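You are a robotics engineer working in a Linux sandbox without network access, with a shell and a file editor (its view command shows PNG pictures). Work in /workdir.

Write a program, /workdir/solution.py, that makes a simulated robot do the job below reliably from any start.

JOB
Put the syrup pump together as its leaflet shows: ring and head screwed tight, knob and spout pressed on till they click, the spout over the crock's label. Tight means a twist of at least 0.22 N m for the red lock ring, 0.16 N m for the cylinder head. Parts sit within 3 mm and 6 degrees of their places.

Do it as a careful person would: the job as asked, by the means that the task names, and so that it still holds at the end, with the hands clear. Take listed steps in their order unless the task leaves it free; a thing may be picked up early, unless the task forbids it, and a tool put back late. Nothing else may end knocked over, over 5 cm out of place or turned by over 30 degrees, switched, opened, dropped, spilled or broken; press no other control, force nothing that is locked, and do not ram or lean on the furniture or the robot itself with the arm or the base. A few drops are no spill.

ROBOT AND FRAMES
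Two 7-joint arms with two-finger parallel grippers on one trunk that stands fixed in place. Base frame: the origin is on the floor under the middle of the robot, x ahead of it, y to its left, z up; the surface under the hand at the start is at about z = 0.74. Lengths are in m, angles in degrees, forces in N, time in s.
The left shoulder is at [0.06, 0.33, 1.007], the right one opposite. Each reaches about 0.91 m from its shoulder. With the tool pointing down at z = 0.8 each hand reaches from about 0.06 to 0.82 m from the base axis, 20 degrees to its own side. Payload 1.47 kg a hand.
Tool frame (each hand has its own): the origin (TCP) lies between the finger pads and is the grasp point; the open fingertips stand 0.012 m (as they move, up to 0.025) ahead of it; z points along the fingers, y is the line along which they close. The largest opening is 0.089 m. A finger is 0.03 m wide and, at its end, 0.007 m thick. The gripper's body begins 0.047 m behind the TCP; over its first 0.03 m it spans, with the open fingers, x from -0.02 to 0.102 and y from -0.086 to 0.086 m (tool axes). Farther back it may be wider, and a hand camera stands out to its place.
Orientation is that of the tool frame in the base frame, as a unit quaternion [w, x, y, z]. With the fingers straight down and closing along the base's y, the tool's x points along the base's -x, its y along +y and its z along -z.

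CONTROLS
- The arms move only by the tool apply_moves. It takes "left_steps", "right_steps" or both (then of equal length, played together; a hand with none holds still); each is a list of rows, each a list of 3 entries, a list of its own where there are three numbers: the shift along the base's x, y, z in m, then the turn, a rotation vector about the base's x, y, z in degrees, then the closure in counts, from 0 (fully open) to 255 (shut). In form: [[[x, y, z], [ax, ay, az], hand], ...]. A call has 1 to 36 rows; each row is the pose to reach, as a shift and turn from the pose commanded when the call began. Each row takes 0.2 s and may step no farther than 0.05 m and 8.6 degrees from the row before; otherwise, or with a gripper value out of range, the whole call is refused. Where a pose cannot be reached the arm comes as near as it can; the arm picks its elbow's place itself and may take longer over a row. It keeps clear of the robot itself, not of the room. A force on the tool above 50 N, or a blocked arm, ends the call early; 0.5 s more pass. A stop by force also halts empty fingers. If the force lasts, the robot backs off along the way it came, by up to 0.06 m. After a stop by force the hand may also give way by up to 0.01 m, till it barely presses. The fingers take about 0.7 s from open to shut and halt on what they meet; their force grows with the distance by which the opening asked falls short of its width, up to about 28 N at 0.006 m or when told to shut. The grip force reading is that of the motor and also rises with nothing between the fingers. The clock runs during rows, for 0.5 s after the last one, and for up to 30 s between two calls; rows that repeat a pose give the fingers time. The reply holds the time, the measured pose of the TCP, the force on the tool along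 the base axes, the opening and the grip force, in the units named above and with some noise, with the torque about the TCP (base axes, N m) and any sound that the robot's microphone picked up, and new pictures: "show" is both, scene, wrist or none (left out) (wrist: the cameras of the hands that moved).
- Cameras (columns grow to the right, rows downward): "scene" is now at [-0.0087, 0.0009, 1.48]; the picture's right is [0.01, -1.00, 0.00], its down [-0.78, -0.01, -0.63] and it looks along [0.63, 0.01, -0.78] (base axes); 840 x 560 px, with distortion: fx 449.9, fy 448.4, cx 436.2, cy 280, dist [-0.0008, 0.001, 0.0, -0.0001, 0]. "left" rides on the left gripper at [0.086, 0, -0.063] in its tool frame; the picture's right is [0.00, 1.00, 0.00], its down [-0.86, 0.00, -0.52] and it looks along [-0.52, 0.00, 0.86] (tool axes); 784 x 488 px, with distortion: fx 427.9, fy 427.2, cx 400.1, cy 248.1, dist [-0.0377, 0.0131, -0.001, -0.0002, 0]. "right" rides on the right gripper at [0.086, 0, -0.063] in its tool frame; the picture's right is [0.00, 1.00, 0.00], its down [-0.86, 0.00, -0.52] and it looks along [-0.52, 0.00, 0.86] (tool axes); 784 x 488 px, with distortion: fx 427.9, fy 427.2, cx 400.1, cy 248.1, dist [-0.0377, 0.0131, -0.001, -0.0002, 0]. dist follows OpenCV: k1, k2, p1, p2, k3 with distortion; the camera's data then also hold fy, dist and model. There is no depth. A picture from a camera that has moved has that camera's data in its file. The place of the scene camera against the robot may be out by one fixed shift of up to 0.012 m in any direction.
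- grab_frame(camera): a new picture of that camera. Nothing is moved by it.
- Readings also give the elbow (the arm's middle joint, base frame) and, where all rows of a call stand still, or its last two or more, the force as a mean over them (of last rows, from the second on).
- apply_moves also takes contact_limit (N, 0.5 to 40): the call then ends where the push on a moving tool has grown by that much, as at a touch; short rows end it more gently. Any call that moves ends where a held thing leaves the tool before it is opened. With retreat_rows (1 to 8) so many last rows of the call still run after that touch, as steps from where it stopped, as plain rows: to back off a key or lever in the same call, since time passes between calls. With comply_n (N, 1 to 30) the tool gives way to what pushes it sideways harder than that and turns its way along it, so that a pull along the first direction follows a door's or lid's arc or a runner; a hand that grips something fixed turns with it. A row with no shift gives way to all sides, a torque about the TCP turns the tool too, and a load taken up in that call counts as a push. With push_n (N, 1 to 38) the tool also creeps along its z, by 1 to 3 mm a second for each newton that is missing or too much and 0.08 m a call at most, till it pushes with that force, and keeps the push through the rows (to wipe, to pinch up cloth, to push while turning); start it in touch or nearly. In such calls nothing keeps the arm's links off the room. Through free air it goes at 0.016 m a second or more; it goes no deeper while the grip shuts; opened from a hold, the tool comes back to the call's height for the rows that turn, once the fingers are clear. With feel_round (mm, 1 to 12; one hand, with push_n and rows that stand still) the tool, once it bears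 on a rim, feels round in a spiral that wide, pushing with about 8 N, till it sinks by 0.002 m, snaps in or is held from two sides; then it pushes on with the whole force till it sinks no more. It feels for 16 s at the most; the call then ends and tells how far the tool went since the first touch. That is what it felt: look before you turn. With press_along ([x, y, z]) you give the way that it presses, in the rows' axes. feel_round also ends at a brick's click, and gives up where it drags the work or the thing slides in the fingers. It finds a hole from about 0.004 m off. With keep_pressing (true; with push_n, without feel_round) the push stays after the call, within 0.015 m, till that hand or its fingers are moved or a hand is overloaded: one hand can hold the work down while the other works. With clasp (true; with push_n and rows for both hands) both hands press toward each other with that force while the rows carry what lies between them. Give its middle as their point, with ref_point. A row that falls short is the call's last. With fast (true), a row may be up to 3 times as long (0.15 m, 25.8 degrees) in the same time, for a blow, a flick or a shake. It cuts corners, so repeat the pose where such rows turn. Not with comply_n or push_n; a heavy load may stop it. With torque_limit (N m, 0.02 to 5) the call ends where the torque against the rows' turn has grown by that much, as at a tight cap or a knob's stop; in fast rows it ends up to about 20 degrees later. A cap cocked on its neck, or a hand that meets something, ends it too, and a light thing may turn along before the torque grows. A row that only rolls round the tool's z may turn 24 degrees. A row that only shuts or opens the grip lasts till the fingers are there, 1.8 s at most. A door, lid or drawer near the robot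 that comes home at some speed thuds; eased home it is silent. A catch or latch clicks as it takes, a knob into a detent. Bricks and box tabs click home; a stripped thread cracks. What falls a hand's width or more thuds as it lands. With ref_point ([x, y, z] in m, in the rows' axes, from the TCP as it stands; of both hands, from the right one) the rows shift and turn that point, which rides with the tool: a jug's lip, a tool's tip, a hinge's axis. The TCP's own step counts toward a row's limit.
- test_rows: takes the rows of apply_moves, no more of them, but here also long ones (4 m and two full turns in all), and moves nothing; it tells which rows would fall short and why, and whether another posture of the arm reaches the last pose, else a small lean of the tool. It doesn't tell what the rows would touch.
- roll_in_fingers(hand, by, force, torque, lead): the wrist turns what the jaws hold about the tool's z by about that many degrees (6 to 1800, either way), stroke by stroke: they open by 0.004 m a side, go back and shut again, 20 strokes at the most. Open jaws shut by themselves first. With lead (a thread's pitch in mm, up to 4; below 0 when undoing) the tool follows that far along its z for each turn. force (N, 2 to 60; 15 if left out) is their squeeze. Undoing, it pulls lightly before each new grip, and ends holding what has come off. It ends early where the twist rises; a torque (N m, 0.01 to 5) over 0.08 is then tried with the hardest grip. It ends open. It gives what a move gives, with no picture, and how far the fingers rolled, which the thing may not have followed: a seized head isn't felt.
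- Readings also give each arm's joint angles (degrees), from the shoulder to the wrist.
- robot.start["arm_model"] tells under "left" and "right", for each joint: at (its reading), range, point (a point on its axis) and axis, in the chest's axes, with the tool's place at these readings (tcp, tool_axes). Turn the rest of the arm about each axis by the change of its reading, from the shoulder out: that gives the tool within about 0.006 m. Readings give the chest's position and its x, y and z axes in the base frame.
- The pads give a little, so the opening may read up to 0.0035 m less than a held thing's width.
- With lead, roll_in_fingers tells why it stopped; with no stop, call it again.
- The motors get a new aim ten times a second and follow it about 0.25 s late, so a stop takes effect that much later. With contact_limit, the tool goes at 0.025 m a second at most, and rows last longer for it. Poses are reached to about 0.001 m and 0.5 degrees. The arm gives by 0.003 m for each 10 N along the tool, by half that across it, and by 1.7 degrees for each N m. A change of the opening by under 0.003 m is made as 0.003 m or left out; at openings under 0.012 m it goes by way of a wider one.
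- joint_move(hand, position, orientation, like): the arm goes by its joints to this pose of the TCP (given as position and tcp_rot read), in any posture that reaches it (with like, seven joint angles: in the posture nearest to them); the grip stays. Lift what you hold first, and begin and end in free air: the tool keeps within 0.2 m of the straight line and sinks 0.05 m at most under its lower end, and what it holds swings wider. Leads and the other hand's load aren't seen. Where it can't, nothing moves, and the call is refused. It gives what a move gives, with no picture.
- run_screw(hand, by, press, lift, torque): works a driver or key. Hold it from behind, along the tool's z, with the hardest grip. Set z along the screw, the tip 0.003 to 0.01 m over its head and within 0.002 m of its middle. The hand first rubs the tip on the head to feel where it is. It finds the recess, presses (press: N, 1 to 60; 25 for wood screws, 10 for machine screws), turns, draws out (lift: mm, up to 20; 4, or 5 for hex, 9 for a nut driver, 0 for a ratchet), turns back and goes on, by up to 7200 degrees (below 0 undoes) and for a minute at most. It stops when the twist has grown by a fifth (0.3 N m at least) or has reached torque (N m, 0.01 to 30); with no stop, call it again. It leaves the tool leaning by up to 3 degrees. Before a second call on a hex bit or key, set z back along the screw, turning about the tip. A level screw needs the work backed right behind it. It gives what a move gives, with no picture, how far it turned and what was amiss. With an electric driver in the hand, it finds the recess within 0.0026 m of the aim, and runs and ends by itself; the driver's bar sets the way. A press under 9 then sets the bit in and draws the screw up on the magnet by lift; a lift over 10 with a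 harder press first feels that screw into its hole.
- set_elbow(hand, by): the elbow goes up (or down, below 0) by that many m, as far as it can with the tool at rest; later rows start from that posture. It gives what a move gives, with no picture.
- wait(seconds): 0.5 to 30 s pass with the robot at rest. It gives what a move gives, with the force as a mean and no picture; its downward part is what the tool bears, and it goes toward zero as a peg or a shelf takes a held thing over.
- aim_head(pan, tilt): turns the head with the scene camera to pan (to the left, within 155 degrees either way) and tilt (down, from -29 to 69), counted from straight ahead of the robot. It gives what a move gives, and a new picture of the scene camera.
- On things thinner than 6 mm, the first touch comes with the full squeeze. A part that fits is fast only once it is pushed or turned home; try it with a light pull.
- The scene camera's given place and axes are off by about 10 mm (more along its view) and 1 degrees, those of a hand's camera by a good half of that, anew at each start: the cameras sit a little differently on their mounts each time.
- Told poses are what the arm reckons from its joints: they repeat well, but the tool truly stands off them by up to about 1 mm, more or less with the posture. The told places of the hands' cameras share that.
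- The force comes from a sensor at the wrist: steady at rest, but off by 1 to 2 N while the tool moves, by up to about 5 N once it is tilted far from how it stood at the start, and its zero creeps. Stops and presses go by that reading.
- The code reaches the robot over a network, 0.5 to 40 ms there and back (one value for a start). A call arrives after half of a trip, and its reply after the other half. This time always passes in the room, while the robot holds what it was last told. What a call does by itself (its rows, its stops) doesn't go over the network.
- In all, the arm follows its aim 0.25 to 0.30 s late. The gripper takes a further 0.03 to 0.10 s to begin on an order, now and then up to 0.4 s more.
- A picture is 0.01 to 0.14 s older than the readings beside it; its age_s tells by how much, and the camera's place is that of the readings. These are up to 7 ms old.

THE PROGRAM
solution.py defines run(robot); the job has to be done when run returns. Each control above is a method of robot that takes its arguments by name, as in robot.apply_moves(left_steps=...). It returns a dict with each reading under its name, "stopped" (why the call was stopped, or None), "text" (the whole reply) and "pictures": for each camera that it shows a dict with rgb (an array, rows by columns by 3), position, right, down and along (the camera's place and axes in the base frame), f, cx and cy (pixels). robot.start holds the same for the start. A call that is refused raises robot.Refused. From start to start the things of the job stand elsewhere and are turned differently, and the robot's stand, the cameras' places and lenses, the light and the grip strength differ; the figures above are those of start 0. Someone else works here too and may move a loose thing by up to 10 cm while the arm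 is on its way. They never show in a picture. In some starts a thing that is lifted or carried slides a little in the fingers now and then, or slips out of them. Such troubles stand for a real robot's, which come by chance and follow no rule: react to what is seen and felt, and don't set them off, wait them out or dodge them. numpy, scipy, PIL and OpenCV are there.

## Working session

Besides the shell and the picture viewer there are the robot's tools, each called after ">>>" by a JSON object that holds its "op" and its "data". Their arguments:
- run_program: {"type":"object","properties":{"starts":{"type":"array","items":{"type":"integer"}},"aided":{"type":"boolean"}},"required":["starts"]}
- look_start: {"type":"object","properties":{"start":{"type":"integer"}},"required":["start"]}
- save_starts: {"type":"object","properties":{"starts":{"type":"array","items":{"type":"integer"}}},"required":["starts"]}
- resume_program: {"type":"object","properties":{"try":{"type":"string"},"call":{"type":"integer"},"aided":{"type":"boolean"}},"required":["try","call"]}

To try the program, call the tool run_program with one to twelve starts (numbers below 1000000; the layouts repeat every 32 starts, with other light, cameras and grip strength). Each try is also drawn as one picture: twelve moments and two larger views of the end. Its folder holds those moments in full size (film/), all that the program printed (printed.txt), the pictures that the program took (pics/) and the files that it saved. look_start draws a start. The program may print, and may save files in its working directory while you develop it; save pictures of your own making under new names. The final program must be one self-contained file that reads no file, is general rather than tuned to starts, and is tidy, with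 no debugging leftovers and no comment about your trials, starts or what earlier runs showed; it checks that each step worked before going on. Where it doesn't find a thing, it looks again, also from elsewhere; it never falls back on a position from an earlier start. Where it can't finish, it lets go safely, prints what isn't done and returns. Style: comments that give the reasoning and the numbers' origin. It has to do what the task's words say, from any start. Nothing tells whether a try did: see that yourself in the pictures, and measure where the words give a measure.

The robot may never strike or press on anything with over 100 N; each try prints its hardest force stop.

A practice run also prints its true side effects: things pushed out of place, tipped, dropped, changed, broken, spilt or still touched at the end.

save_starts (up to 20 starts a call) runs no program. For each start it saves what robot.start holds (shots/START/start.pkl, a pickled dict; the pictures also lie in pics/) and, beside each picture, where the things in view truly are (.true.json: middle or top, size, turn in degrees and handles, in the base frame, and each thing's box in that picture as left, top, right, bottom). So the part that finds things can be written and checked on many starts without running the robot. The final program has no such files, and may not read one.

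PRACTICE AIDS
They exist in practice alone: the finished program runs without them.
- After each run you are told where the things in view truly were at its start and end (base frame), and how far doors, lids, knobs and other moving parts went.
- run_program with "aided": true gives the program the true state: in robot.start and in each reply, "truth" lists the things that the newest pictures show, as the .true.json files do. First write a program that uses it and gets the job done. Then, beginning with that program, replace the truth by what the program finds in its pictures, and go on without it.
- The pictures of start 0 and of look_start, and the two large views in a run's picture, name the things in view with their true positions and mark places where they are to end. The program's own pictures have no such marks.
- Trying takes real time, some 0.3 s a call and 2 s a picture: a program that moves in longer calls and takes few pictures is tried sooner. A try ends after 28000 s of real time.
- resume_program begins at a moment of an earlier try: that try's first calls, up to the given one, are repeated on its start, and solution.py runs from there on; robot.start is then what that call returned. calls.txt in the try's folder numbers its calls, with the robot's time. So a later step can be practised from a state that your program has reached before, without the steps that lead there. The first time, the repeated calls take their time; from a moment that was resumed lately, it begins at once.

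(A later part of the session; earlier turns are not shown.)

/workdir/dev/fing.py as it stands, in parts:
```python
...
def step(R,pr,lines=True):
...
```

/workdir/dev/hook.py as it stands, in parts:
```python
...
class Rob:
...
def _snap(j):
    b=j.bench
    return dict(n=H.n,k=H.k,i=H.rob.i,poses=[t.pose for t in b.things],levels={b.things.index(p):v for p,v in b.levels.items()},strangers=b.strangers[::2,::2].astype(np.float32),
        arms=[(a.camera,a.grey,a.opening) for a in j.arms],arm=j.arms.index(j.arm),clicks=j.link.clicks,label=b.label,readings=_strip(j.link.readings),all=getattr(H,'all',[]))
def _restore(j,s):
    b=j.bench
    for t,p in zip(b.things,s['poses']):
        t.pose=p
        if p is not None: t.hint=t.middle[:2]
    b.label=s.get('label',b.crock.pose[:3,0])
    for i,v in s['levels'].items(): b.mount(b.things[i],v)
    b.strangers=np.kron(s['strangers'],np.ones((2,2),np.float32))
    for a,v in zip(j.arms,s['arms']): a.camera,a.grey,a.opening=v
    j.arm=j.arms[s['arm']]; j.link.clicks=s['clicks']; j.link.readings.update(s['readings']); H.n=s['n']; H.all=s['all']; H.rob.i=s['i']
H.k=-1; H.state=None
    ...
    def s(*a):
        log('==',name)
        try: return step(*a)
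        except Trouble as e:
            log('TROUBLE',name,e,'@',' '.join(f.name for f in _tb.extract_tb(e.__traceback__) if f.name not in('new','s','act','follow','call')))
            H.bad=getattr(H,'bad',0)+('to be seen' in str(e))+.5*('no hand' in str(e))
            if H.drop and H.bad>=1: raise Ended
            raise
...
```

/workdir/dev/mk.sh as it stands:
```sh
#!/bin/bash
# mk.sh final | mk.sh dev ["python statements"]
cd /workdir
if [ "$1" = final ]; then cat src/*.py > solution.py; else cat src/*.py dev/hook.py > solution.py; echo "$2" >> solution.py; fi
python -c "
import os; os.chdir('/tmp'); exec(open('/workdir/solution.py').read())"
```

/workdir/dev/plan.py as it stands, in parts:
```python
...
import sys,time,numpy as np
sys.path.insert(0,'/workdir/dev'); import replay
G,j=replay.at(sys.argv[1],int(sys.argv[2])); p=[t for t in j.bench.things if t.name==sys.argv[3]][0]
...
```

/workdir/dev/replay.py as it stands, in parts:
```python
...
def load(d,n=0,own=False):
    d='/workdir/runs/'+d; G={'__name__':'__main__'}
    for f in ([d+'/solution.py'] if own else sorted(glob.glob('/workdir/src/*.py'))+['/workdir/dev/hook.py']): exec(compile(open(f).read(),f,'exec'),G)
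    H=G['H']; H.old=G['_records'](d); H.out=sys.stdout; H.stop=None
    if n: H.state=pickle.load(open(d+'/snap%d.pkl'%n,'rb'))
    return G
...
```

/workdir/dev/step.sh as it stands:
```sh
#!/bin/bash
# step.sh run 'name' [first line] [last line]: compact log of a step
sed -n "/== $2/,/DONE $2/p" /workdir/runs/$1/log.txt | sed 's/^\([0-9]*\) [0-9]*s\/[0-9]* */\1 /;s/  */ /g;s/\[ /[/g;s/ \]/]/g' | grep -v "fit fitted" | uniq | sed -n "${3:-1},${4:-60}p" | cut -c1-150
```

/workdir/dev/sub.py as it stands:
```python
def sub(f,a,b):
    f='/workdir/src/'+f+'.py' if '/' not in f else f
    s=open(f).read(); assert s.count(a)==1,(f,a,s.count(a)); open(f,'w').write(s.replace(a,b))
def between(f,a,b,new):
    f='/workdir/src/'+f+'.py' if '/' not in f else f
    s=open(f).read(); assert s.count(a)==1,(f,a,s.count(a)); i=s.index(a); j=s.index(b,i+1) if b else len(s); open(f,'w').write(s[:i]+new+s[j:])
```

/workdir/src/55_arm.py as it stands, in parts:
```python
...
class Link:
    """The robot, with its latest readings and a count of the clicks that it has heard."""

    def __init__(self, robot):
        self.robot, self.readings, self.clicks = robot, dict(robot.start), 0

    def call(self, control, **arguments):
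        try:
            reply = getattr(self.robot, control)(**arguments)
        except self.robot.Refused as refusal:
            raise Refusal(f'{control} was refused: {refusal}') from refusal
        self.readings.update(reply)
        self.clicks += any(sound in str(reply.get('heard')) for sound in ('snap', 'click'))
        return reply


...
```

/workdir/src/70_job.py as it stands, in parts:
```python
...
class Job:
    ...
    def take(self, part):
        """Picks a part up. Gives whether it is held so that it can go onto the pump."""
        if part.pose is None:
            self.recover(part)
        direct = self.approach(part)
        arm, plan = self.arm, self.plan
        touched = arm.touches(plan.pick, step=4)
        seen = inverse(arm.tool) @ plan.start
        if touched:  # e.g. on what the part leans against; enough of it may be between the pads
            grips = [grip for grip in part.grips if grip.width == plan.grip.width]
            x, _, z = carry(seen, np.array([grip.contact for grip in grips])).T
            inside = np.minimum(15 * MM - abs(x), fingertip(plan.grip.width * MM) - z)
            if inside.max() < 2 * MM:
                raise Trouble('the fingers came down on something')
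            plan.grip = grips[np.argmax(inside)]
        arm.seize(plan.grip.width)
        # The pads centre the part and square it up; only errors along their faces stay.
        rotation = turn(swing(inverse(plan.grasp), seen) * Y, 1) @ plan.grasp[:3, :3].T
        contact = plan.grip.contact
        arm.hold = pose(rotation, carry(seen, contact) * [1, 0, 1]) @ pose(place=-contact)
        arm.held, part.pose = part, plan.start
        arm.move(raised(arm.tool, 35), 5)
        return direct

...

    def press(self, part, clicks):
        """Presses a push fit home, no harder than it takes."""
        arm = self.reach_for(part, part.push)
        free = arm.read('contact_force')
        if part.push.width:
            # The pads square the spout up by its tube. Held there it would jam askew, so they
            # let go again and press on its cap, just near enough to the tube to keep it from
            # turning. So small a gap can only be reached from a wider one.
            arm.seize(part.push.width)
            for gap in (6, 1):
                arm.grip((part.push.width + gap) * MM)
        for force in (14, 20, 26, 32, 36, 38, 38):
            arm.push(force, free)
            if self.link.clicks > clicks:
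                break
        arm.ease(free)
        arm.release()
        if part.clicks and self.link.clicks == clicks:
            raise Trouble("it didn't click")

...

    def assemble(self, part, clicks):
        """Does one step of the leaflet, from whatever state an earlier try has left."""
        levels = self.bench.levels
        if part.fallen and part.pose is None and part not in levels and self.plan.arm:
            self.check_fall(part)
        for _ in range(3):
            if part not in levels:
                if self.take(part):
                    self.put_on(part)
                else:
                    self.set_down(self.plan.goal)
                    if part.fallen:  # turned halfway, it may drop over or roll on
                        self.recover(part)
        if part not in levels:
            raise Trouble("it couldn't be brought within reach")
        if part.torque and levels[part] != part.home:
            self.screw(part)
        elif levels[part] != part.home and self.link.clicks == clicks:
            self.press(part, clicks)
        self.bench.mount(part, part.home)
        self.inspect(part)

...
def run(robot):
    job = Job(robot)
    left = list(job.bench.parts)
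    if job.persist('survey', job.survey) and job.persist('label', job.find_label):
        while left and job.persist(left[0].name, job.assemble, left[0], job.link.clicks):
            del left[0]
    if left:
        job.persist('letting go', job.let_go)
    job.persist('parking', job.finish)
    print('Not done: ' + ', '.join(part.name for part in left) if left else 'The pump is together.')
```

```bash
cd /workdir && export OMP_NUM_THREADS=1 OPENBLAS_NUM_THREADS=1; cat > /tmp/e.py <<'E'
import sys; sys.path.insert(0,'/workdir/dev')
from sub import *
sub('55_arm','''with its latest readings and a count of the clicks that it has heard."""''','''with its latest readings, and whether the part at work has clicked home."""''')
sub('55_arm','self.readings, self.clicks = robot, dict(robot.start), 0','self.readings, self.clicked = robot, dict(robot.start), False')
sub('55_arm','self.clicks += any(','self.clicked |= any(')
sub('70_job','''        arm.held, part.pose = part, plan.start
''','''        arm.held, part.pose, self.link.clicked = part, plan.start, False
''')
sub('70_job','def press(self, part, clicks):','def press(self, part):')
sub('70_job','if self.link.clicks > clicks:','if self.link.clicked:')
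sub('70_job','if part.clicks and self.link.clicks == clicks:','if part.clicks and not self.link.clicked:')
sub('70_job','def assemble(self, part, clicks):','def assemble(self, part):')
sub('70_job','''and self.link.clicks == clicks:
            self.press(part, clicks)''','''and not self.link.clicked:
            self.press(part)''')
sub('70_job',', left[0], job.link.clicks):',', left[0]):')
sub('/workdir/dev/hook.py','clicks=j.link.clicks,','')
sub('/workdir/dev/hook.py',"j.link.clicks=s['clicks']; ",'')
E
python /tmp/e.py; grep -n "click" src/*.py | cut -c1-140; cat runs/03*/log.txt | grep HEARD | cut -d' ' -f3- | sort | uniq -c; dev/mk.sh dev ""
```

```text
src/40_bench.py:52:    clicks: bool = False
src/40_bench.py:292:                 loose=178.5, home=177, push=Grip(0, 31.5, 27), rubs=7, clicks=True,
src/40_bench.py:295:                 push=replace(by_tube, at=(11, 0)), clicks=True, rests=(108, -108), leans=(0,),
src/55_arm.py:6:    """The robot, with its latest readings, and whether the part at work has clicked home."""
src/55_arm.py:9:        self.robot, self.readings, self.clicked = robot, dict(robot.start), False
src/55_arm.py:17:        self.clicked |= any(sound in str(reply.get('heard')) for sound in ('snap', 'click'))
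src/70_job.py:263:        arm.held, part.pose, self.link.clicked = part, plan.start, False
src/70_job.py:346:        # The spout mustn't click yet: it can't be turned once it has, and is squared up first.
src/70_job.py:427:            if self.link.clicked:
src/70_job.py:431:        if part.clicks and not self.link.clicked:
src/70_job.py:432:            raise Trouble("it didn't click")
src/70_job.py:557:        elif levels[part] != part.home and not self.link.clicked:
     72    HEARD snap
     46    HEARD thud
      1    HEARD thud, thud
```

>>> {"op": "run_program", "data": {"starts": [119,124,125,126,128,129,132,133,134,135,136,145], "aided": true}}

```text
start 119: the program ran to its end; ended at 1257 s after 758 calls; force stops 0; side effects: none; picture: runs/039_start119/film.png
truly, at the start (base frame, m): syrup crock middle [0.492, 0.12, 0.79], turned 102.0 degrees; pump body middle [0.492, 0.255, 0.804], turned -86.0 degrees; crock cover middle [0.523, 0.4, 0.748], turned -82.0 degrees; large valve ball middle [0.652, 0.001, 0.749], turned -6.0 degrees; small valve ball middle [0.355, 0.293, 0.746], turned 147.0 degrees; pump spring middle [0.303, -0.067, 0.775], turned -140.0 degrees; plunger middle [0.323, 0.082, 0.787], turned -175.0 degrees; portion collar middle [0.628, 0.175, 0.746], turned 113.0 degrees; portion collar middle [0.332, 0.002, 0.754], turned -10.0 degrees; red lock ring middle [0.306, 0.161, 0.746], turned 104.0 degrees; cylinder head middle [0.378, 0.363, 0.748], turned -9.0 degrees; pump knob middle [0.504, -0.175, 0.761], turned 2.0 degrees; pump spout middle [0.695, -0.157, 0.752], turned 81.0 degrees; drying board middle [0.465, -0.08, 0.754], turned -90.0 degrees; black roller middle [0.525, -0.255, 0.765], turned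 -90.0 degrees; red roller middle [0.525, -0.317, 0.765], turned -90.0 degrees
truly, at the end (base frame, m): syrup crock middle [0.491, 0.119, 0.79], turned 102.0 degrees; pump body middle [0.49, 0.119, 0.81], turned 103.0 degrees; crock cover middle [0.491, 0.119, 0.848], turned 103.0 degrees; plunger middle [0.451, 0.11, 0.887], turned -161.0 degrees; portion collar middle [0.451, 0.11, 0.898], turned 69.0 degrees; portion collar middle [0.451, 0.11, 0.886], turned 23.0 degrees; red lock ring middle [0.451, 0.11, 0.849], turned 80.0 degrees; cylinder head middle [0.451, 0.11, 0.872], turned -87.0 degrees; pump knob middle [0.451, 0.11, 0.937], turned -93.0 degrees; pump spout middle [0.571, 0.136, 0.885], turned 99.0 degrees; brass thumb nut middle [0.33, -0.492, 0.748], turned -90.0 degrees; brass thumb nut middle [0.33, -0.554, 0.748], turned -90.0 degrees; green nozzle cap middle [0.33, -0.616, 0.75], turned -90.0 degrees; batter nozzle middle [0.33, -0.685, 0.769], turned -90.0 degrees; roller frame middle [0.475, -0.61, 0.806], turned -90.0 degrees; crumb pan middle [0.35, -0.35, 0.749], turned -90.0 degrees
The pump is together.

start 124: the program ran to its end; ended at 1425 s after 892 calls; force stops 0; side effects: none; picture: runs/039_start124/film.png
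truly, at the start (base frame, m): syrup crock middle [0.68, 0.002, 0.79], turned 98.0 degrees; pump body middle [0.632, 0.143, 0.804], turned -90.0 degrees; crock cover middle [0.71, 0.268, 0.748], turned -92.0 degrees; large valve ball middle [0.531, -0.041, 0.749], turned 92.0 degrees; small valve ball middle [0.534, -0.149, 0.754], turned 1.0 degrees; pump spring middle [0.468, -0.035, 0.775], turned -55.0 degrees; plunger middle [0.634, -0.119, 0.795], turned 168.0 degrees; portion collar middle [0.836, -0.263, 0.746], turned 89.0 degrees; portion collar middle [0.459, -0.263, 0.746], turned 172.0 degrees; red lock ring middle [0.486, 0.048, 0.746], turned -118.0 degrees; cylinder head middle [0.566, 0.241, 0.748], turned 90.0 degrees; pump knob middle [0.897, -0.149, 0.753], turned -159.0 degrees; pump spout middle [0.591, -0.245, 0.775], turned -90.0 degrees; crumb pan middle [0.5, -0.45, 0.749], turned -90.0 degrees; drying board middle [0.615, -0.18, 0.754], turned -90.0 degrees; black roller middle [0.675, -0.355, 0.765], turned -90.0 degrees
truly, at the end (base frame, m): syrup crock middle [0.68, 0.001, 0.79], turned 98.0 degrees; pump body middle [0.678, -0.001, 0.81], turned 98.0 degrees; crock cover middle [0.679, 0.0, 0.848], turned 98.0 degrees; plunger middle [0.638, -0.006, 0.887], turned -178.0 degrees; portion collar middle [0.638, -0.006, 0.898], turned 97.0 degrees; portion collar middle [0.638, -0.006, 0.886], turned 74.0 degrees; red lock ring middle [0.639, -0.006, 0.849], turned -15.0 degrees; cylinder head middle [0.639, -0.006, 0.872], turned 128.0 degrees; pump knob middle [0.638, -0.006, 0.937], turned -143.0 degrees; pump spout middle [0.76, 0.01, 0.885], turned 98.0 degrees; brass thumb nut middle [0.48, -0.592, 0.748], turned -90.0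 degrees; crumb pan middle [0.5, -0.45, 0.749], turned -90.0 degrees; brass thumb nut middle [0.48, -0.654, 0.748], turned -90.0 degrees; green nozzle cap middle [0.48, -0.716, 0.75], turned -90.0 degrees; black thumb nut middle [0.615, 0.662, 0.822], turned -90.0 degrees
spout: stopped in row 8 (right hand): the arm was blocked (hand on something outside); the commanded pose is now the measured one
spout: stopped in row 8 (left hand): the arm was blocked (hand on something outside); the commanded pose is now the measured one
spout: stopped in row 8 (left hand): the arm was blocked (hand on something outside); the commanded pose is now the measured one
spout: stopped in row 8 (right hand): the arm was blocked (hand on something outside); the commanded pose is now the measured one
The pump is together.

start 125: the program ran to its end; ended at 1311 s after 866 calls; force stops 0; side effects: none; picture: runs/039_start125/film.png
truly, at the start (base frame, m): syrup crock middle [0.668, 0.002, 0.79], turned -86.0 degrees; pump body middle [0.563, 0.132, 0.804], turned -95.0 degrees; crock cover middle [0.636, 0.281, 0.748], turned -104.0 degrees; large valve ball middle [0.513, 0.013, 0.749], turned -97.0 degrees; small valve ball middle [0.698, -0.115, 0.754], turned 125.0 degrees; pump spring middle [0.69, -0.212, 0.783], turned 0.0 degrees; plunger middle [0.482, -0.32, 0.787], turned 21.0 degrees; portion collar middle [0.451, 0.148, 0.746], turned -7.0 degrees; portion collar middle [0.51, -0.076, 0.752], turned -76.0 degrees; red lock ring middle [0.423, -0.019, 0.746], turned 126.0 degrees; cylinder head middle [0.453, 0.292, 0.748], turned -29.0 degrees; pump knob middle [0.713, -0.292, 0.757], turned -98.0 degrees; pump spout middle [0.376, -0.131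, 0.752], turned 17.0 degrees; crumb pan middle [0.45, -0.45, 0.749], turned -90.0 degrees; drying board middle [0.565, -0.18, 0.754], turned -90.0 degrees; black roller middle [0.625, -0.355, 0.765], turned -90.0 degrees
truly, at the end (base frame, m): syrup crock middle [0.668, 0.003, 0.79], turned -87.0 degrees; pump body middle [0.666, 0.002, 0.81], turned -88.0 degrees; crock cover middle [0.666, 0.002, 0.848], turned -88.0 degrees; large valve ball middle [0.706, 0.003, 0.771], turned 156.0 degrees; small valve ball middle [0.617, 0.0, 0.859], turned -75.0 degrees; plunger middle [0.706, 0.003, 0.887], turned -25.0 degrees; portion collar middle [0.706, 0.004, 0.898], turned -122.0 degrees; portion collar middle [0.706, 0.003, 0.886], turned -91.0 degrees; red lock ring middle [0.706, 0.003, 0.849], turned 136.0 degrees; cylinder head middle [0.706, 0.003, 0.872], turned -15.0 degrees; pump knob middle [0.706, 0.003, 0.937], turned -14.0 degrees; pump spout middle [0.584, -0.001, 0.885], turned -88.0 degrees; brass thumb nut middle [0.43, -0.592, 0.748], turned -90.0 degrees; crumb pan middle [0.45, -0.45, 0.749], turned -90.0 degrees; brass thumb nut middle [0.43, -0.654, 0.748], turned -90.0 degrees; black thumb nut middle [0.565, 0.662, 0.822], turned -90.0 degrees
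lock ring: it slipped out of the fingers
lock ring: it slipped out of the fingers
The pump is together.

start 126: the program ran to its end; ended at 1287 s after 806 calls; force stops 0; side effects: none; picture: runs/039_start126/film.png
truly, at the start (base frame, m): syrup crock middle [0.57, 0.11, 0.79], turned -90.0 degrees; pump body middle [0.581, 0.226, 0.804], turned -91.0 degrees; crock cover middle [0.645, 0.387, 0.748], turned -89.0 degrees; large valve ball middle [0.385, 0.177, 0.749], turned 38.0 degrees; small valve ball middle [0.701, 0.208, 0.746], turned -3.0 degrees; pump spring middle [0.408, -0.184, 0.754], turned 92.0 degrees; plunger middle [0.522, -0.19, 0.795], turned -35.0 degrees; portion collar middle [0.599, -0.01, 0.754], turned 144.0 degrees; portion collar middle [0.599, -0.075, 0.754], turned -166.0 degrees; red lock ring middle [0.386, -0.096, 0.746], turned 162.0 degrees; cylinder head middle [0.48, 0.389, 0.748], turned -45.0 degrees; pump knob middle [0.723, 0.03, 0.76], turned 2.0 degrees; pump spout middle [0.416, 0.087, 0.752], turned 98.0 degrees; drying board middle [0.577, -0.098, 0.754], turned -89.0 degrees; black roller middle [0.625, -0.255, 0.765], turned -90.0 degrees; red roller middle [0.625, -0.317, 0.765], turned -90.0 degrees
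truly, at the end (base frame, m): syrup crock middle [0.583, 0.241, 0.79], turned -95.0 degrees; pump body middle [0.581, 0.243, 0.81], turned -95.0 degrees; crock cover middle [0.58, 0.243, 0.848], turned -95.0 degrees; plunger middle [0.621, 0.239, 0.887], turned -31.0 degrees; portion collar middle [0.621, 0.239, 0.898], turned -27.0 degrees; portion collar middle [0.621, 0.239, 0.886], turned 146.0 degrees; red lock ring middle [0.621, 0.239, 0.849], turned 161.0 degrees; cylinder head middle [0.621, 0.239, 0.872], turned -180.0 degrees; pump knob middle [0.621, 0.239, 0.937], turned -73.0 degrees; pump spout middle [0.499, 0.251, 0.885], turned -96.0 degrees; brass thumb nut middle [0.43, -0.492, 0.748], turned -90.0 degrees; brass thumb nut middle [0.43, -0.554, 0.748], turned -90.0 degrees; green nozzle cap middle [0.43, -0.616, 0.75], turned -90.0 degrees; crumb pan middle [0.45, -0.35, 0.749], turned -90.0 degrees; nozzle holder middle [0.43, -0.685, 0.753], turned -90.0 degrees; roller frame middle [0.575, -0.61, 0.806], turned -90.0 degrees
The pump is together.

start 128: the program ran to its end; ended at 1309 s after 821 calls; force stops 0; side effects: none; picture: runs/039_start128/film.png
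truly, at the start (base frame, m): syrup crock middle [0.62, 0.049, 0.79], turned -91.0 degrees; pump body middle [0.591, 0.204, 0.804], turned -170.0 degrees; crock cover middle [0.727, 0.363, 0.748], turned 93.0 degrees; large valve ball middle [0.442, -0.09, 0.749], turned -80.0 degrees; small valve ball middle [0.662, -0.032, 0.754], turned -93.0 degrees; pump spring middle [0.693, 0.202, 0.775], turned -16.0 degrees; plunger middle [0.512, -0.048, 0.796], turned 54.0 degrees; portion collar middle [0.752, 0.01, 0.746], turned -135.0 degrees; portion collar middle [0.712, -0.224, 0.754], turned 59.0 degrees; red lock ring middle [0.467, 0.219, 0.746], turned 107.0 degrees; cylinder head middle [0.461, 0.059, 0.748], turned -23.0 degrees; pump knob middle [0.574, -0.099, 0.761], turned 107.0 degrees; pump spout middle [0.535, -0.257, 0.751], turned -162.0 degrees; drying board middle [0.615, -0.13, 0.754], turned -90.0 degrees; crumb pan middle [0.5, -0.4, 0.749], turned -90.0 degrees; black roller middle [0.675, -0.305, 0.765], turned -90.0 degrees
truly, at the end (base frame, m): syrup crock middle [0.546, 0.05, 0.79], turned -92.0 degrees; pump body middle [0.544, 0.05, 0.81], turned -90.0 degrees; crock cover middle [0.545, 0.05, 0.848], turned -91.0 degrees; small valve ball middle [0.494, 0.052, 0.859], turned 129.0 degrees; plunger middle [0.584, 0.05, 0.887], turned 122.0 degrees; portion collar middle [0.585, 0.05, 0.898], turned 156.0 degrees; portion collar middle [0.585, 0.05, 0.886], turned 179.0 degrees; red lock ring middle [0.584, 0.05, 0.849], turned 29.0 degrees; cylinder head middle [0.584, 0.05, 0.872], turned 98.0 degrees; pump knob middle [0.584, 0.05, 0.937], turned 75.0 degrees; pump spout middle [0.462, 0.05, 0.885], turned -90.0 degrees;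 brass thumb nut middle [0.48, -0.542, 0.748], turned -90.0 degrees; brass thumb nut middle [0.48, -0.604, 0.748], turned -90.0 degrees; crumb pan middle [0.5, -0.4, 0.749], turned -90.0 degrees; green nozzle cap middle [0.48, -0.666, 0.75], turned -90.0 degrees; batter nozzle middle [0.48, -0.735, 0.769], turned -90.0 degrees
lock ring: it slipped out of the fingers
lock ring: it slipped out of the fingers
The pump is together.

start 129: the program ran to its end; ended at 1238 s after 793 calls; force stops 0; side effects: none; picture: runs/039_start129/film.png
truly, at the start (base frame, m): syrup crock middle [0.54, -0.002, 0.79], turned -81.0 degrees; pump body middle [0.473, 0.159, 0.804], turned -97.0 degrees; crock cover middle [0.645, 0.323, 0.748], turned 85.0 degrees; large valve ball middle [0.441, -0.214, 0.757], turned -90.0 degrees; small valve ball middle [0.527, -0.252, 0.754], turned 162.0 degrees; pump spring middle [0.71, -0.037, 0.775], turned -35.0 degrees; plunger middle [0.677, -0.167, 0.795], turned 88.0 degrees; portion collar middle [0.603, -0.265, 0.754], turned 158.0 degrees; portion collar middle [0.489, -0.14, 0.754], turned -114.0 degrees; red lock ring middle [0.387, 0.025, 0.746], turned -19.0 degrees; cylinder head middle [0.427, 0.306, 0.748], turned -114.0 degrees; pump knob middle [0.69, 0.086, 0.753], turned 70.0 degrees; pump spout middle [0.366, -0.123, 0.752], turned 3.0 degrees; drying board middle [0.565, -0.18, 0.754], turned -90.0 degrees; black roller middle [0.625, -0.355, 0.765], turned -90.0 degrees; crumb pan middle [0.45, -0.45, 0.749], turned -90.0 degrees
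truly, at the end (base frame, m): syrup crock middle [0.538, -0.002, 0.79], turned -81.0 degrees; pump body middle [0.536, -0.002, 0.81], turned -82.0 degrees; crock cover middle [0.537, -0.003, 0.848], turned -82.0 degrees; small valve ball middle [0.486, -0.009, 0.859], turned 4.0 degrees; plunger middle [0.576, 0.003, 0.887], turned 39.0 degrees; portion collar middle [0.577, 0.004, 0.898], turned -22.0 degrees; portion collar middle [0.576, 0.004, 0.886], turned 166.0 degrees; red lock ring middle [0.576, 0.003, 0.849], turned 85.0 degrees; cylinder head middle [0.576, 0.003, 0.872], turned -17.0 degrees; pump knob middle [0.576, 0.003, 0.937], turned 58.0 degrees; pump spout middle [0.455, -0.014, 0.885], turned -81.0 degrees; brass thumb nut middle [0.43, -0.592, 0.748], turned -90.0 degrees; crumb pan middle [0.45, -0.45, 0.749], turned -90.0 degrees; brass thumb nut middle [0.43, -0.654, 0.748], turned -90.0 degrees; black thumb nut middle [0.565, 0.662, 0.822], turned -90.0 degrees; green nozzle cap middle [0.43, -0.716, 0.75], turned -90.0 degrees
The pump is together.

start 132: the program ran to its end; ended at 2395 s after 1412 calls; force stops 0; side effects: none; picture: runs/039_start132/film.png
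truly, at the start (base frame, m): syrup crock middle [0.613, 0.067, 0.79], turned -89.0 degrees; pump body middle [0.72, 0.187, 0.804], turned -97.0 degrees; crock cover middle [0.595, 0.346, 0.748], turned -104.0 degrees; large valve ball middle [0.796, 0.056, 0.749], turned 49.0 degrees; small valve ball middle [0.671, -0.241, 0.746], turned 74.0 degrees; pump spring middle [0.443, 0.082, 0.775], turned 8.0 degrees; plunger middle [0.515, -0.166, 0.795], turned 3.0 degrees; portion collar middle [0.746, 0.044, 0.746], turned 118.0 degrees; portion collar middle [0.523, -0.235, 0.752], turned 95.0 degrees; red lock ring middle [0.426, 0.208, 0.746], turned 4.0 degrees; cylinder head middle [0.413, 0.312, 0.748], turned -142.0 degrees; pump knob middle [0.722, -0.133, 0.761], turned -138.0 degrees; pump spout middle [0.442, -0.121, 0.752], turned 26.0 degrees; drying board middle [0.615, -0.13, 0.754], turned -90.0 degrees; crumb pan middle [0.5, -0.4, 0.749], turned -90.0 degrees; black roller middle [0.675, -0.305, 0.765], turned -90.0 degrees
truly, at the end (base frame, m): syrup crock middle [0.613, 0.067, 0.79], turned -89.0 degrees; pump body middle [0.614, 0.067, 0.81], turned -89.0 degrees; crock cover middle [0.613, 0.066, 0.848], turned -89.0 degrees; small valve ball middle [0.564, 0.066, 0.859], turned 135.0 degrees; plunger middle [0.659, 0.066, 0.889], turned -29.0 degrees; portion collar middle [0.746, 0.044, 0.746], turned 118.0 degrees; portion collar middle [0.523, -0.235, 0.752], turned 95.0 degrees; red lock ring middle [0.654, 0.067, 0.849], turned -56.0 degrees; cylinder head middle [0.413, 0.312, 0.748], turned -142.0 degrees; pump knob middle [0.722, -0.133, 0.761], turned -138.0 degrees; pump spout middle [0.442, -0.121, 0.752], turned 26.0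 degrees; brass thumb nut middle [0.48, -0.542, 0.748], turned -90.0 degrees; brass thumb nut middle [0.48, -0.604, 0.748], turned -90.0 degrees; crumb pan middle [0.5, -0.4, 0.749], turned -90.0 degrees; green nozzle cap middle [0.48, -0.666, 0.75], turned -90.0 degrees
plunger: it isn't on the pump
plunger: the fingers didn't close on it as they should
plunger: its place couldn't be made out
plunger: the arm didn't get there
plunger: the plunger isn't to be seen
plunger: the arm didn't get there
plunger: the arm didn't get there
Not done: plunger, cylinder head, collar, collar, knob, spout

start 133: the program ran to its end; ended at 1124 s after 732 calls; force stops 0; side effects: none; picture: runs/039_start133/film.png
truly, at the start (base frame, m): syrup crock middle [0.57, 0.01, 0.79], turned -90.0 degrees; pump body middle [0.606, 0.139, 0.804], turned 71.0 degrees; crock cover middle [0.639, 0.292, 0.748], turned -98.0 degrees; large valve ball middle [0.597, -0.067, 0.749], turned 159.0 degrees; small valve ball middle [0.448, -0.034, 0.746], turned 122.0 degrees; pump spring middle [0.525, -0.166, 0.783], turned 130.0 degrees; plunger middle [0.697, 0.02, 0.787], turned 95.0 degrees; portion collar middle [0.661, -0.295, 0.746], turned -117.0 degrees; portion collar middle [0.399, -0.022, 0.746], turned -131.0 degrees; red lock ring middle [0.45, 0.181, 0.746], turned -77.0 degrees; cylinder head middle [0.446, 0.365, 0.748], turned 121.0 degrees; pump knob middle [0.439, 0.062, 0.753], turned 18.0 degrees; pump spout middle [0.541, -0.245, 0.775], turned -90.0 degrees; drying board middle [0.565, -0.18, 0.754], turned -90.0 degrees; black roller middle [0.625, -0.355, 0.765], turned -90.0 degrees; crumb pan middle [0.45, -0.45, 0.749], turned -90.0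 degrees
truly, at the end (base frame, m): syrup crock middle [0.569, 0.01, 0.79], turned -90.0 degrees; pump body middle [0.567, 0.009, 0.81], turned -90.0 degrees; crock cover middle [0.568, 0.009, 0.848], turned -89.0 degrees; small valve ball middle [0.517, 0.009, 0.859], turned -58.0 degrees; plunger middle [0.608, 0.009, 0.887], turned 104.0 degrees; portion collar middle [0.608, 0.009, 0.898], turned 48.0 degrees; portion collar middle [0.608, 0.009, 0.886], turned -159.0 degrees; red lock ring middle [0.607, 0.009, 0.849], turned -84.0 degrees; cylinder head middle [0.607, 0.009, 0.872], turned 10.0 degrees; pump knob middle [0.608, 0.009, 0.937], turned 148.0 degrees; pump spout middle [0.485, 0.009, 0.885], turned -90.0 degrees; brass thumb nut middle [0.43, -0.592, 0.748], turned -90.0 degrees; crumb pan middle [0.45, -0.45, 0.749], turned -90.0 degrees; brass thumb nut middle [0.43, -0.654, 0.748], turned -90.0 degrees; black thumb nut middle [0.565, 0.662, 0.822], turned -90.0 degrees; green nozzle cap middle [0.43, -0.716, 0.75], turned -90.0 degrees
The pump is together.

start 134: the program ran to its end; ended at 1085 s after 716 calls; force stops 0; side effects: none; picture: runs/039_start134/film.png
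truly, at the start (base frame, m): syrup crock middle [0.59, 0.16, 0.79], turned -98.0 degrees; pump body middle [0.585, 0.306, 0.804], turned -92.0 degrees; crock cover middle [0.598, 0.461, 0.748], turned -95.0 degrees; large valve ball middle [0.387, -0.031, 0.749], turned -130.0 degrees; small valve ball middle [0.47, 0.224, 0.746], turned -18.0 degrees; pump spring middle [0.78, -0.05, 0.775], turned 59.0 degrees; plunger middle [0.468, 0.051, 0.797], turned 160.0 degrees; portion collar middle [0.422, 0.162, 0.746], turned -68.0 degrees; portion collar middle [0.394, 0.111, 0.746], turned -113.0 degrees; red lock ring middle [0.425, 0.482, 0.746], turned 118.0 degrees; cylinder head middle [0.4, 0.362, 0.748], turned -97.0 degrees; pump knob middle [0.425, 0.283, 0.753], turned 163.0 degrees; pump spout middle [0.541, -0.095, 0.775], turned -90.0 degrees; drying board middle [0.565, -0.03, 0.754], turned -90.0 degrees; crumb pan middle [0.45, -0.3, 0.749], turned -90.0 degrees; black roller middle [0.625, -0.205, 0.765], turned -90.0 degrees
truly, at the end (base frame, m): syrup crock middle [0.591, 0.16, 0.79], turned -98.0 degrees; pump body middle [0.59, 0.161, 0.81], turned -99.0 degrees; crock cover middle [0.59, 0.16, 0.848], turned -99.0 degrees; plunger middle [0.629, 0.154, 0.887], turned -133.0 degrees; portion collar middle [0.629, 0.155, 0.898], turned -53.0 degrees; portion collar middle [0.629, 0.154, 0.886], turned -152.0 degrees; red lock ring middle [0.629, 0.154, 0.849], turned 174.0 degrees; cylinder head middle [0.629, 0.154, 0.872], turned -148.0 degrees; pump knob middle [0.629, 0.154, 0.937], turned -154.0 degrees; pump spout middle [0.508, 0.174, 0.885], turned -99.0 degrees; brass thumb nut middle [0.43, -0.504, 0.748], turned -90.0 degrees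; green nozzle cap middle [0.43, -0.566, 0.75], turned -90.0 degrees; brass thumb nut middle [0.43, -0.442, 0.748], turned -90.0 degrees; batter nozzle middle [0.43, -0.635, 0.769], turned -90.0 degrees; nozzle holder middle [0.43, -0.635, 0.753], turned -90.0 degrees; roller frame middle [0.575, -0.56, 0.806], turned -90.0 degrees
The pump is together.

start 135: the program ran to its end; ended at 1117 s after 718 calls; force stops 0; side effects: none; picture: runs/039_start135/film.png
truly, at the start (base frame, m): syrup crock middle [0.563, 0.098, 0.79], turned -88.0 degrees; pump body middle [0.605, 0.234, 0.804], turned -105.0 degrees; crock cover middle [0.634, 0.385, 0.748], turned 81.0 degrees; large valve ball middle [0.435, 0.152, 0.749], turned 119.0 degrees; small valve ball middle [0.783, -0.164, 0.746], turned 50.0 degrees; pump spring middle [0.457, -0.139, 0.783], turned -57.0 degrees; plunger middle [0.394, -0.075, 0.787], turned -170.0 degrees; portion collar middle [0.392, 0.014, 0.746], turned 45.0 degrees; portion collar middle [0.399, 0.082, 0.746], turned 149.0 degrees; red lock ring middle [0.701, 0.121, 0.746], turned 86.0 degrees; cylinder head middle [0.444, 0.367, 0.748], turned 150.0 degrees; pump knob middle [0.44, 0.255, 0.753], turned 5.0 degrees; pump spout middle [0.541, -0.145, 0.775], turned -90.0 degrees; drying board middle [0.565, -0.08, 0.754], turned -90.0 degrees; crumb pan middle [0.45, -0.35, 0.749], turned -90.0 degrees; black roller middle [0.625, -0.255, 0.765], turned -90.0 degrees
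truly, at the end (base frame, m): syrup crock middle [0.564, 0.098, 0.79], turned -88.0 degrees; pump body middle [0.564, 0.098, 0.81], turned -90.0 degrees; crock cover middle [0.564, 0.097, 0.848], turned -89.0 degrees; plunger middle [0.604, 0.098, 0.887], turned -62.0 degrees; portion collar middle [0.605, 0.097, 0.898], turned 113.0 degrees; portion collar middle [0.604, 0.097, 0.886], turned 93.0 degrees; red lock ring middle [0.604, 0.098, 0.849], turned -40.0 degrees; cylinder head middle [0.604, 0.098, 0.872], turned 107.0 degrees; pump knob middle [0.604, 0.098, 0.937], turned 127.0 degrees; pump spout middle [0.482, 0.097, 0.885], turned -89.0 degrees; brass thumb nut middle [0.43, -0.492, 0.748], turned -90.0 degrees; brass thumb nut middle [0.43, -0.554, 0.748], turned -90.0 degrees; green nozzle cap middle [0.43, -0.616, 0.75], turned -90.0 degrees; batter nozzle middle [0.43, -0.685, 0.769], turned -90.0 degrees; crumb pan middle [0.45, -0.35, 0.749], turned -90.0 degrees; nozzle holder middle [0.43, -0.685, 0.753], turned -90.0 degrees
The pump is together.

start 136: the program ran to its end; ended at 1826 s after 1023 calls; force stops 0; side effects: none; picture: runs/039_start136/film.png
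truly, at the start (base frame, m): syrup crock middle [0.659, 0.147, 0.79], turned -88.0 degrees; pump body middle [0.696, 0.303, 0.804], turned -90.0 degrees; crock cover middle [0.684, 0.459, 0.748], turned -103.0 degrees; large valve ball middle [0.512, 0.213, 0.749], turned 165.0 degrees; small valve ball middle [0.788, 0.189, 0.746], turned 123.0 degrees; pump spring middle [0.764, -0.162, 0.772], turned -30.0 degrees; plunger middle [0.785, 0.138, 0.787], turned -171.0 degrees; portion collar middle [0.496, -0.155, 0.746], turned 24.0 degrees; portion collar middle [0.488, -0.094, 0.746], turned -74.0 degrees; red lock ring middle [0.537, 0.324, 0.746], turned -154.0 degrees; cylinder head middle [0.527, 0.439, 0.748], turned -52.0 degrees; pump knob middle [0.494, 0.011, 0.753], turned 14.0 degrees; pump spout middle [0.641, -0.095, 0.775], turned -90.0 degrees; drying board middle [0.665, -0.03, 0.754], turned -90.0 degrees; crumb pan middle [0.55, -0.3, 0.749], turned -90.0 degrees; black roller middle [0.725, -0.206, 0.765], turned -90.0 degrees
truly, at the end (base frame, m): syrup crock middle [0.615, 0.146, 0.79], turned -89.0 degrees; pump body middle [0.616, 0.146, 0.81], turned -90.0 degrees; crock cover middle [0.616, 0.146, 0.848], turned -90.0 degrees; plunger middle [0.657, 0.146, 0.888], turned -157.0 degrees; portion collar middle [0.678, -0.068, 0.761], turned -97.0 degrees; portion collar middle [0.657, 0.145, 0.886], turned -106.0 degrees; red lock ring middle [0.656, 0.146, 0.849], turned -86.0 degrees; cylinder head middle [0.656, 0.146, 0.872], turned -32.0 degrees; pump knob middle [0.494, 0.011, 0.753], turned 14.0 degrees; pump spout middle [0.641, -0.095, 0.775], turned -90.0 degrees; brass thumb nut middle [0.53, -0.504, 0.748], turned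 -90.0 degrees; brass thumb nut middle [0.53, -0.442, 0.748], turned -90.0 degrees; green nozzle cap middle [0.53, -0.566, 0.75], turned -90.0 degrees; batter nozzle middle [0.53, -0.635, 0.769], turned -90.0 degrees; nozzle holder middle [0.53, -0.635, 0.753], turned -90.0 degrees; blue spacer middle [0.515, -0.725, 0.756], turned -90.0 degrees
small ball: no hand can get at it
spring: it stuck 28 mm short of its seat
spring: it stuck 27 mm short of its seat
spring: it stuck 31 mm short of its seat
spring: the fingers came down on something
spring: the fingers came down on something
collar: it slipped out of the fingers
collar: no hand can get at it
collar: no hand can get at it
collar: no hand can get at it
collar: no hand can get at it
collar: no hand can get at it
collar: no hand can get at it
Not done: collar, knob, spout

start 145: the program ran to its end; ended at 1503 s after 866 calls; force stops 0; side effects: none; picture: runs/039_start145/film.png
truly, at the start (base frame, m): syrup crock middle [0.497, 0.113, 0.79], turned -88.0 degrees; pump body middle [0.605, 0.244, 0.804], turned -96.0 degrees; crock cover middle [0.612, 0.413, 0.748], turned -77.0 degrees; large valve ball middle [0.376, 0.14, 0.749], turned 1.0 degrees; small valve ball middle [0.416, -0.006, 0.746], turned -76.0 degrees; pump spring middle [0.636, 0.121, 0.775], turned -61.0 degrees; plunger middle [0.671, -0.16, 0.795], turned -74.0 degrees; portion collar middle [0.695, 0.076, 0.746], turned 93.0 degrees; portion collar middle [0.621, -0.109, 0.754], turned -2.0 degrees; red lock ring middle [0.423, 0.241, 0.746], turned 67.0 degrees; cylinder head middle [0.455, 0.346, 0.748], turned 170.0 degrees; pump knob middle [0.404, -0.083, 0.753], turned -138.0 degrees; pump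 spout middle [0.49, -0.216, 0.758], turned -53.0 degrees; drying board middle [0.602, -0.098, 0.754], turned -84.0 degrees; crumb pan middle [0.45, -0.35, 0.749], turned -90.0 degrees; black roller middle [0.625, -0.255, 0.765], turned -90.0 degrees
truly, at the end (base frame, m): syrup crock middle [0.5, 0.113, 0.79], turned -89.0 degrees; pump body middle [0.498, 0.112, 0.81], turned -90.0 degrees; crock cover middle [0.498, 0.112, 0.848], turned -89.0 degrees; small valve ball middle [0.448, 0.111, 0.859], turned 104.0 degrees; plunger middle [0.538, 0.113, 0.887], turned -76.0 degrees; portion collar middle [0.538, 0.112, 0.886], turned -39.0 degrees; portion collar middle [0.538, 0.113, 0.898], turned 8.0 degrees; red lock ring middle [0.538, 0.113, 0.849], turned 77.0 degrees; cylinder head middle [0.538, 0.113, 0.872], turned -70.0 degrees; pump knob middle [0.538, 0.113, 0.937], turned 152.0 degrees; pump spout middle [0.416, 0.111, 0.885], turned -89.0 degrees; brass thumb nut middle [0.43, -0.492, 0.748], turned -90.0 degrees; brass thumb nut middle [0.43, -0.554, 0.748], turned -90.0 degrees; green nozzle cap middle [0.43, -0.616, 0.75], turned -90.0 degrees; batter nozzle middle [0.43, -0.685, 0.769], turned -90.0 degrees; crumb pan middle [0.451, -0.349, 0.749], turned -91.0 degrees
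spout: the fingers came down on something
spout: the arm didn't get there
The pump is together.
```

```bash
cd /workdir; cat > dev/s.sh <<'E'
#!/bin/bash
# s.sh run name first last: as step.sh, with only the last of each run of plans
/workdir/dev/step.sh $1 "$2" 1 2000 | awk '/ plan /{p=$0; next} {if(p!=""){print p; p=""} print}' | grep -v "find crock\|evidence 1.00\|still_there\|fit check_hold" | sed -n "${3:-1},${4:-40}p"
E
chmod +x dev/s.sh; dev/s.sh 039_start132 spring 1 16; dev/s.sh 039_start132 plunger 1 24
```

```text
355 == spring
355 plan w28 1.5 left pad[-0. -0. 14.] pick hd-105 ln7 place hd-59 ln7
363 measure spring m0.59 [0.442 0.082 0.774] hd-97.1 ln0.0 err[-0.7 0.2 -1.1] true hd-82 ln0
363 plan w28 1.5 left pad[-0. 0. 14.] pick hd-22 ln7 place hd-74 ln7
368 touches take False [-0.1 0.3 -0.9] [0.3 -0.4 -0.5]
370 taken w 0.0284 27.7
377 hold [0.652 0.075 0.989] hd140.6 ln4.8 err[-0.5 -1. -1.1] true hd-174 ln5
377 measure crock m0.46 [0.613 0.065 0.79] hd180.0 ln0.0 err[1.1 -1.7 0.1] true hd-179 ln0
379 touches aim False [0. -0.1 -0.3] [0.1 -0.3 -0.7]
381 hold [0.653 0.065 0.92] hd180.0 ln0.1 err[-0. -1. -1.3] true hd-135 ln0
381 fit opening_for m0.52 [-0. 0. -0.1] [0.5 0.2 0.3]
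385 touches feel_into False [-0.2 -0.1 -0.2] [0.2 -0.4 -0.7]
386 touches put_on False [0.4 0. 1.3] [0.1 -0.2 -0.8]
393 measure crock m0.48 [0.614 0.065 0.791] hd-179.5 ln0.0 err[1.7 -2. 0.6] true hd-179 ln0
393 fit sight m0.40 [1.6 2.9 0.1] [-0.7 0.5 -0.1]
393 DONE spring [0.654 0.065 0.805] hd-179.5 ln0.0 err[-0.3 0.3 0.] true hd-125 ln0
393 == plunger
393 plan w12 1.3 left pad[-0. 0. 13.] pick hd16 ln7 place hd-74 ln7
401 measure plunger m0.53 [0.514 -0.166 0.795] hd-133.8 ln0.0 err[-0.6 -0.4 0.1] true hd-87 ln0
401 plan w12 1.3 left pad[-0. -0. 13.] pick hd16 ln7 place hd-14 ln7
406 touches take False [0.1 0.1 0.1] [0. -0.9 -0.3]
408 taken w 0.0116 28.5
415 hold [0.644 0.069 1.004] hd140.9 ln4.9 err[-0.6 -1.5 1.7] true hd-157 ln5
415 measure crock m0.39 [0.614 0.066 0.79] hd-179.8 ln0.0 err[1.5 -1.1 -0.1] true hd-179 ln0
417 touches aim False [-0.7 0.8 0.1] [0. -0.3 -1.]
419 hold [0.653 0.067 0.932] hd-180.0 ln0.5 err[-0.1 -1.4 1.4] true hd-118 ln1
419 fit opening_for m0.51 [0. 0. -0.4] [0.1 -0.3 -0.3]
424 touches feel_into True [0.7 0.3 11.4] [0.4 -0.1 0.1]
427 hold [0.653 0.066 0.926] hd-179.7 ln1.1 err[-0.4 -1.1 2.3] true hd-119 ln2
431 touches feel_into False [0.5 0.2 9.9] [-3.6 1.3 5.9]
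433 touches put_on True [3.5 -0.8 17.2] [-0.7 0.1 -1.6]
443 measure crock m0.36 [0.614 0.066 0.79] hd-179.0 ln0.0 err[0.6 -1. -0.3] true hd-179 ln0
443 fit sight m0.13 [0.2 0.2 0.] [0.8 -0.3 0.4]
454 find plunger m0.17 [0.697 -0.135 0.791] hd105.8 ln46.1 err[37.7 -200.7 -97.7] true hd-119 ln7
465 find plunger m0.22 [0.693 -0.146 0.788] hd104.4 ln40.7 err[34.3 -212.2 -101.5] true hd-119 ln7
476 find plunger m0.29 [0.725 -0.15 0.788] hd52.4 ln45.9 err[65.6 -216.3 -100.6] true hd-119 ln7
489 find plunger m0.16 [0.47 -0.171 0.77] hd104.4 ln68.1 err[-188.5 -236.6 -118.9] true hd-119 ln7
502 find plunger m0.21 [0.65 0.503 0.788] hd-103.7 ln19.8 err[-9. 437. -100.7] true hd-119 ln7
515 find plunger m0.24 [0.682 0.497 0.781] hd-30.0 ln42.4 err[22.8 430.8 -108.] true hd-119 ln7
531 find plunger m0.27 [0.7 -0.181 0.797] hd-147.2 ln8.4 err[40.7 -247.5 -92.4] true hd-119 ln7
```

```bash
cd /workdir && dev/s.sh 039_start124 spout 1 200 | grep -E "bearing w12|touches reach|push|TROUBLE|HEARD|sight|DONE" | sed 's/the commanded.*one//' | cut -c1-170
```

```text
715 bearing w12 2.7 right pad[-5. -0. 19.] pick hd8 ln30 place hd8 ln30
722 fit sight m0.55 [-0.6 4.1 1.7] [1. -0.1 -4.4]
727 touches reach_for False [0.1 0. 0.6] [0.5 -0.1 0.]
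731 push 14 [0.741 0.008 0.909] [4.2 0.3 12.2]
732 push 20 [0.743 0.008 0.908] [3.4 0.2 19.4]
733 push 26 [0.744 0.009 0.907] [3.5 -0.4 26.]
734 push 32 [0.746 0.009 0.907] [2.6 -1.2 31.9]
735 TROUBLE spout stopped in row 8 (right hand): the arm was blocked (hand on something outside);  @ assembl
750 bearing w12 7.6 left pad[-5. -0. 19.] pick hd8 ln30 place hd8 ln30
759 fit sight m0.34 [-0.3 0.3 1.7] [1.1 0.1 -1.4]
764 touches reach_for False [0.3 0.4 -0.5] [-2.2 0.1 -1.4]
768 push 14 [0.743 0.008 0.908] [-0.1 1.4 11.5]
769 push 20 [0.744 0.008 0.907] [1.4 1.6 18.1]
770 push 26 [0.746 0.008 0.906] [1.6 1.9 24.3]
771 push 32 [0.747 0.008 0.905] [0.1 3.2 30.]
772 TROUBLE spout stopped in row 8 (left hand): the arm was blocked (hand on something outside);  @ assemble
787 bearing w12 12.8 left pad[-5. -0. 19.] pick hd8 ln30 place hd8 ln30
795 fit sight m0.40 [0.2 1.2 1.4] [1.1 -0.3 -2.4]
800 touches reach_for False [0. -0.1 -0.2] [-2.4 0.2 -1.5]
804 push 14 [0.742 0.007 0.908] [-0.1 2.2 11.]
805 push 20 [0.744 0.008 0.907] [1.8 2.2 18.6]
806 push 26 [0.745 0.008 0.907] [0.8 2.8 24.3]
807 push 32 [0.746 0.008 0.906] [-2.7 3.8 30.8]
808 TROUBLE spout stopped in row 8 (left hand): the arm was blocked (hand on something outside);  @ assemble
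823 bearing w12 17.6 right pad[-5. -0. 19.] pick hd8 ln30 place hd8 ln30
832 fit sight m0.39 [1. 0.2 1.7] [1. -0. -2.6]
837 touches reach_for False [0.1 0.5 -0.3] [0.5 0.1 -0.1]
841 push 14 [0.741 0.008 0.908] [2.6 -0.4 12.8]
842 push 20 [0.742 0.008 0.907] [3.7 -0.9 19.7]
843 push 26 [0.744 0.008 0.906] [3.6 -0.6 25.7]
844 push 32 [0.745 0.009 0.906] [3.9 -0.7 31.5]
845 TROUBLE spout stopped in row 8 (right hand): the arm was blocked (hand on something outside);  @ assembl
860 bearing w12 22.7 right pad[-0. 0. 20.] pick hd8 ln22 place hd8 ln22
866 fit sight m0.56 [-1. 4.1 -0.6] [1.2 -1.2 -4.3]
871 touches reach_for False [-0.1 -0.3 -0.5] [0.8 0.1 -0.7]
875 push 14 [0.733 0.007 0.914] [-1.9 -1.7 13.2]
876 push 20 [0.733 0.007 0.913] [-2.9 -1.6 19.2]
877 HEARD snap
877 push 26 [0.732 0.007 0.912] [-5.1 -3.7 24.9]
890 fit sight m0.55 [-0. -0.2 0.1] [-0.5 -1.2 -1.]
890 DONE spout [0.76 0.012 0.884] hd8.1 ln0.0 err[0.4 1.5 -0.9] true hd8 ln0
```

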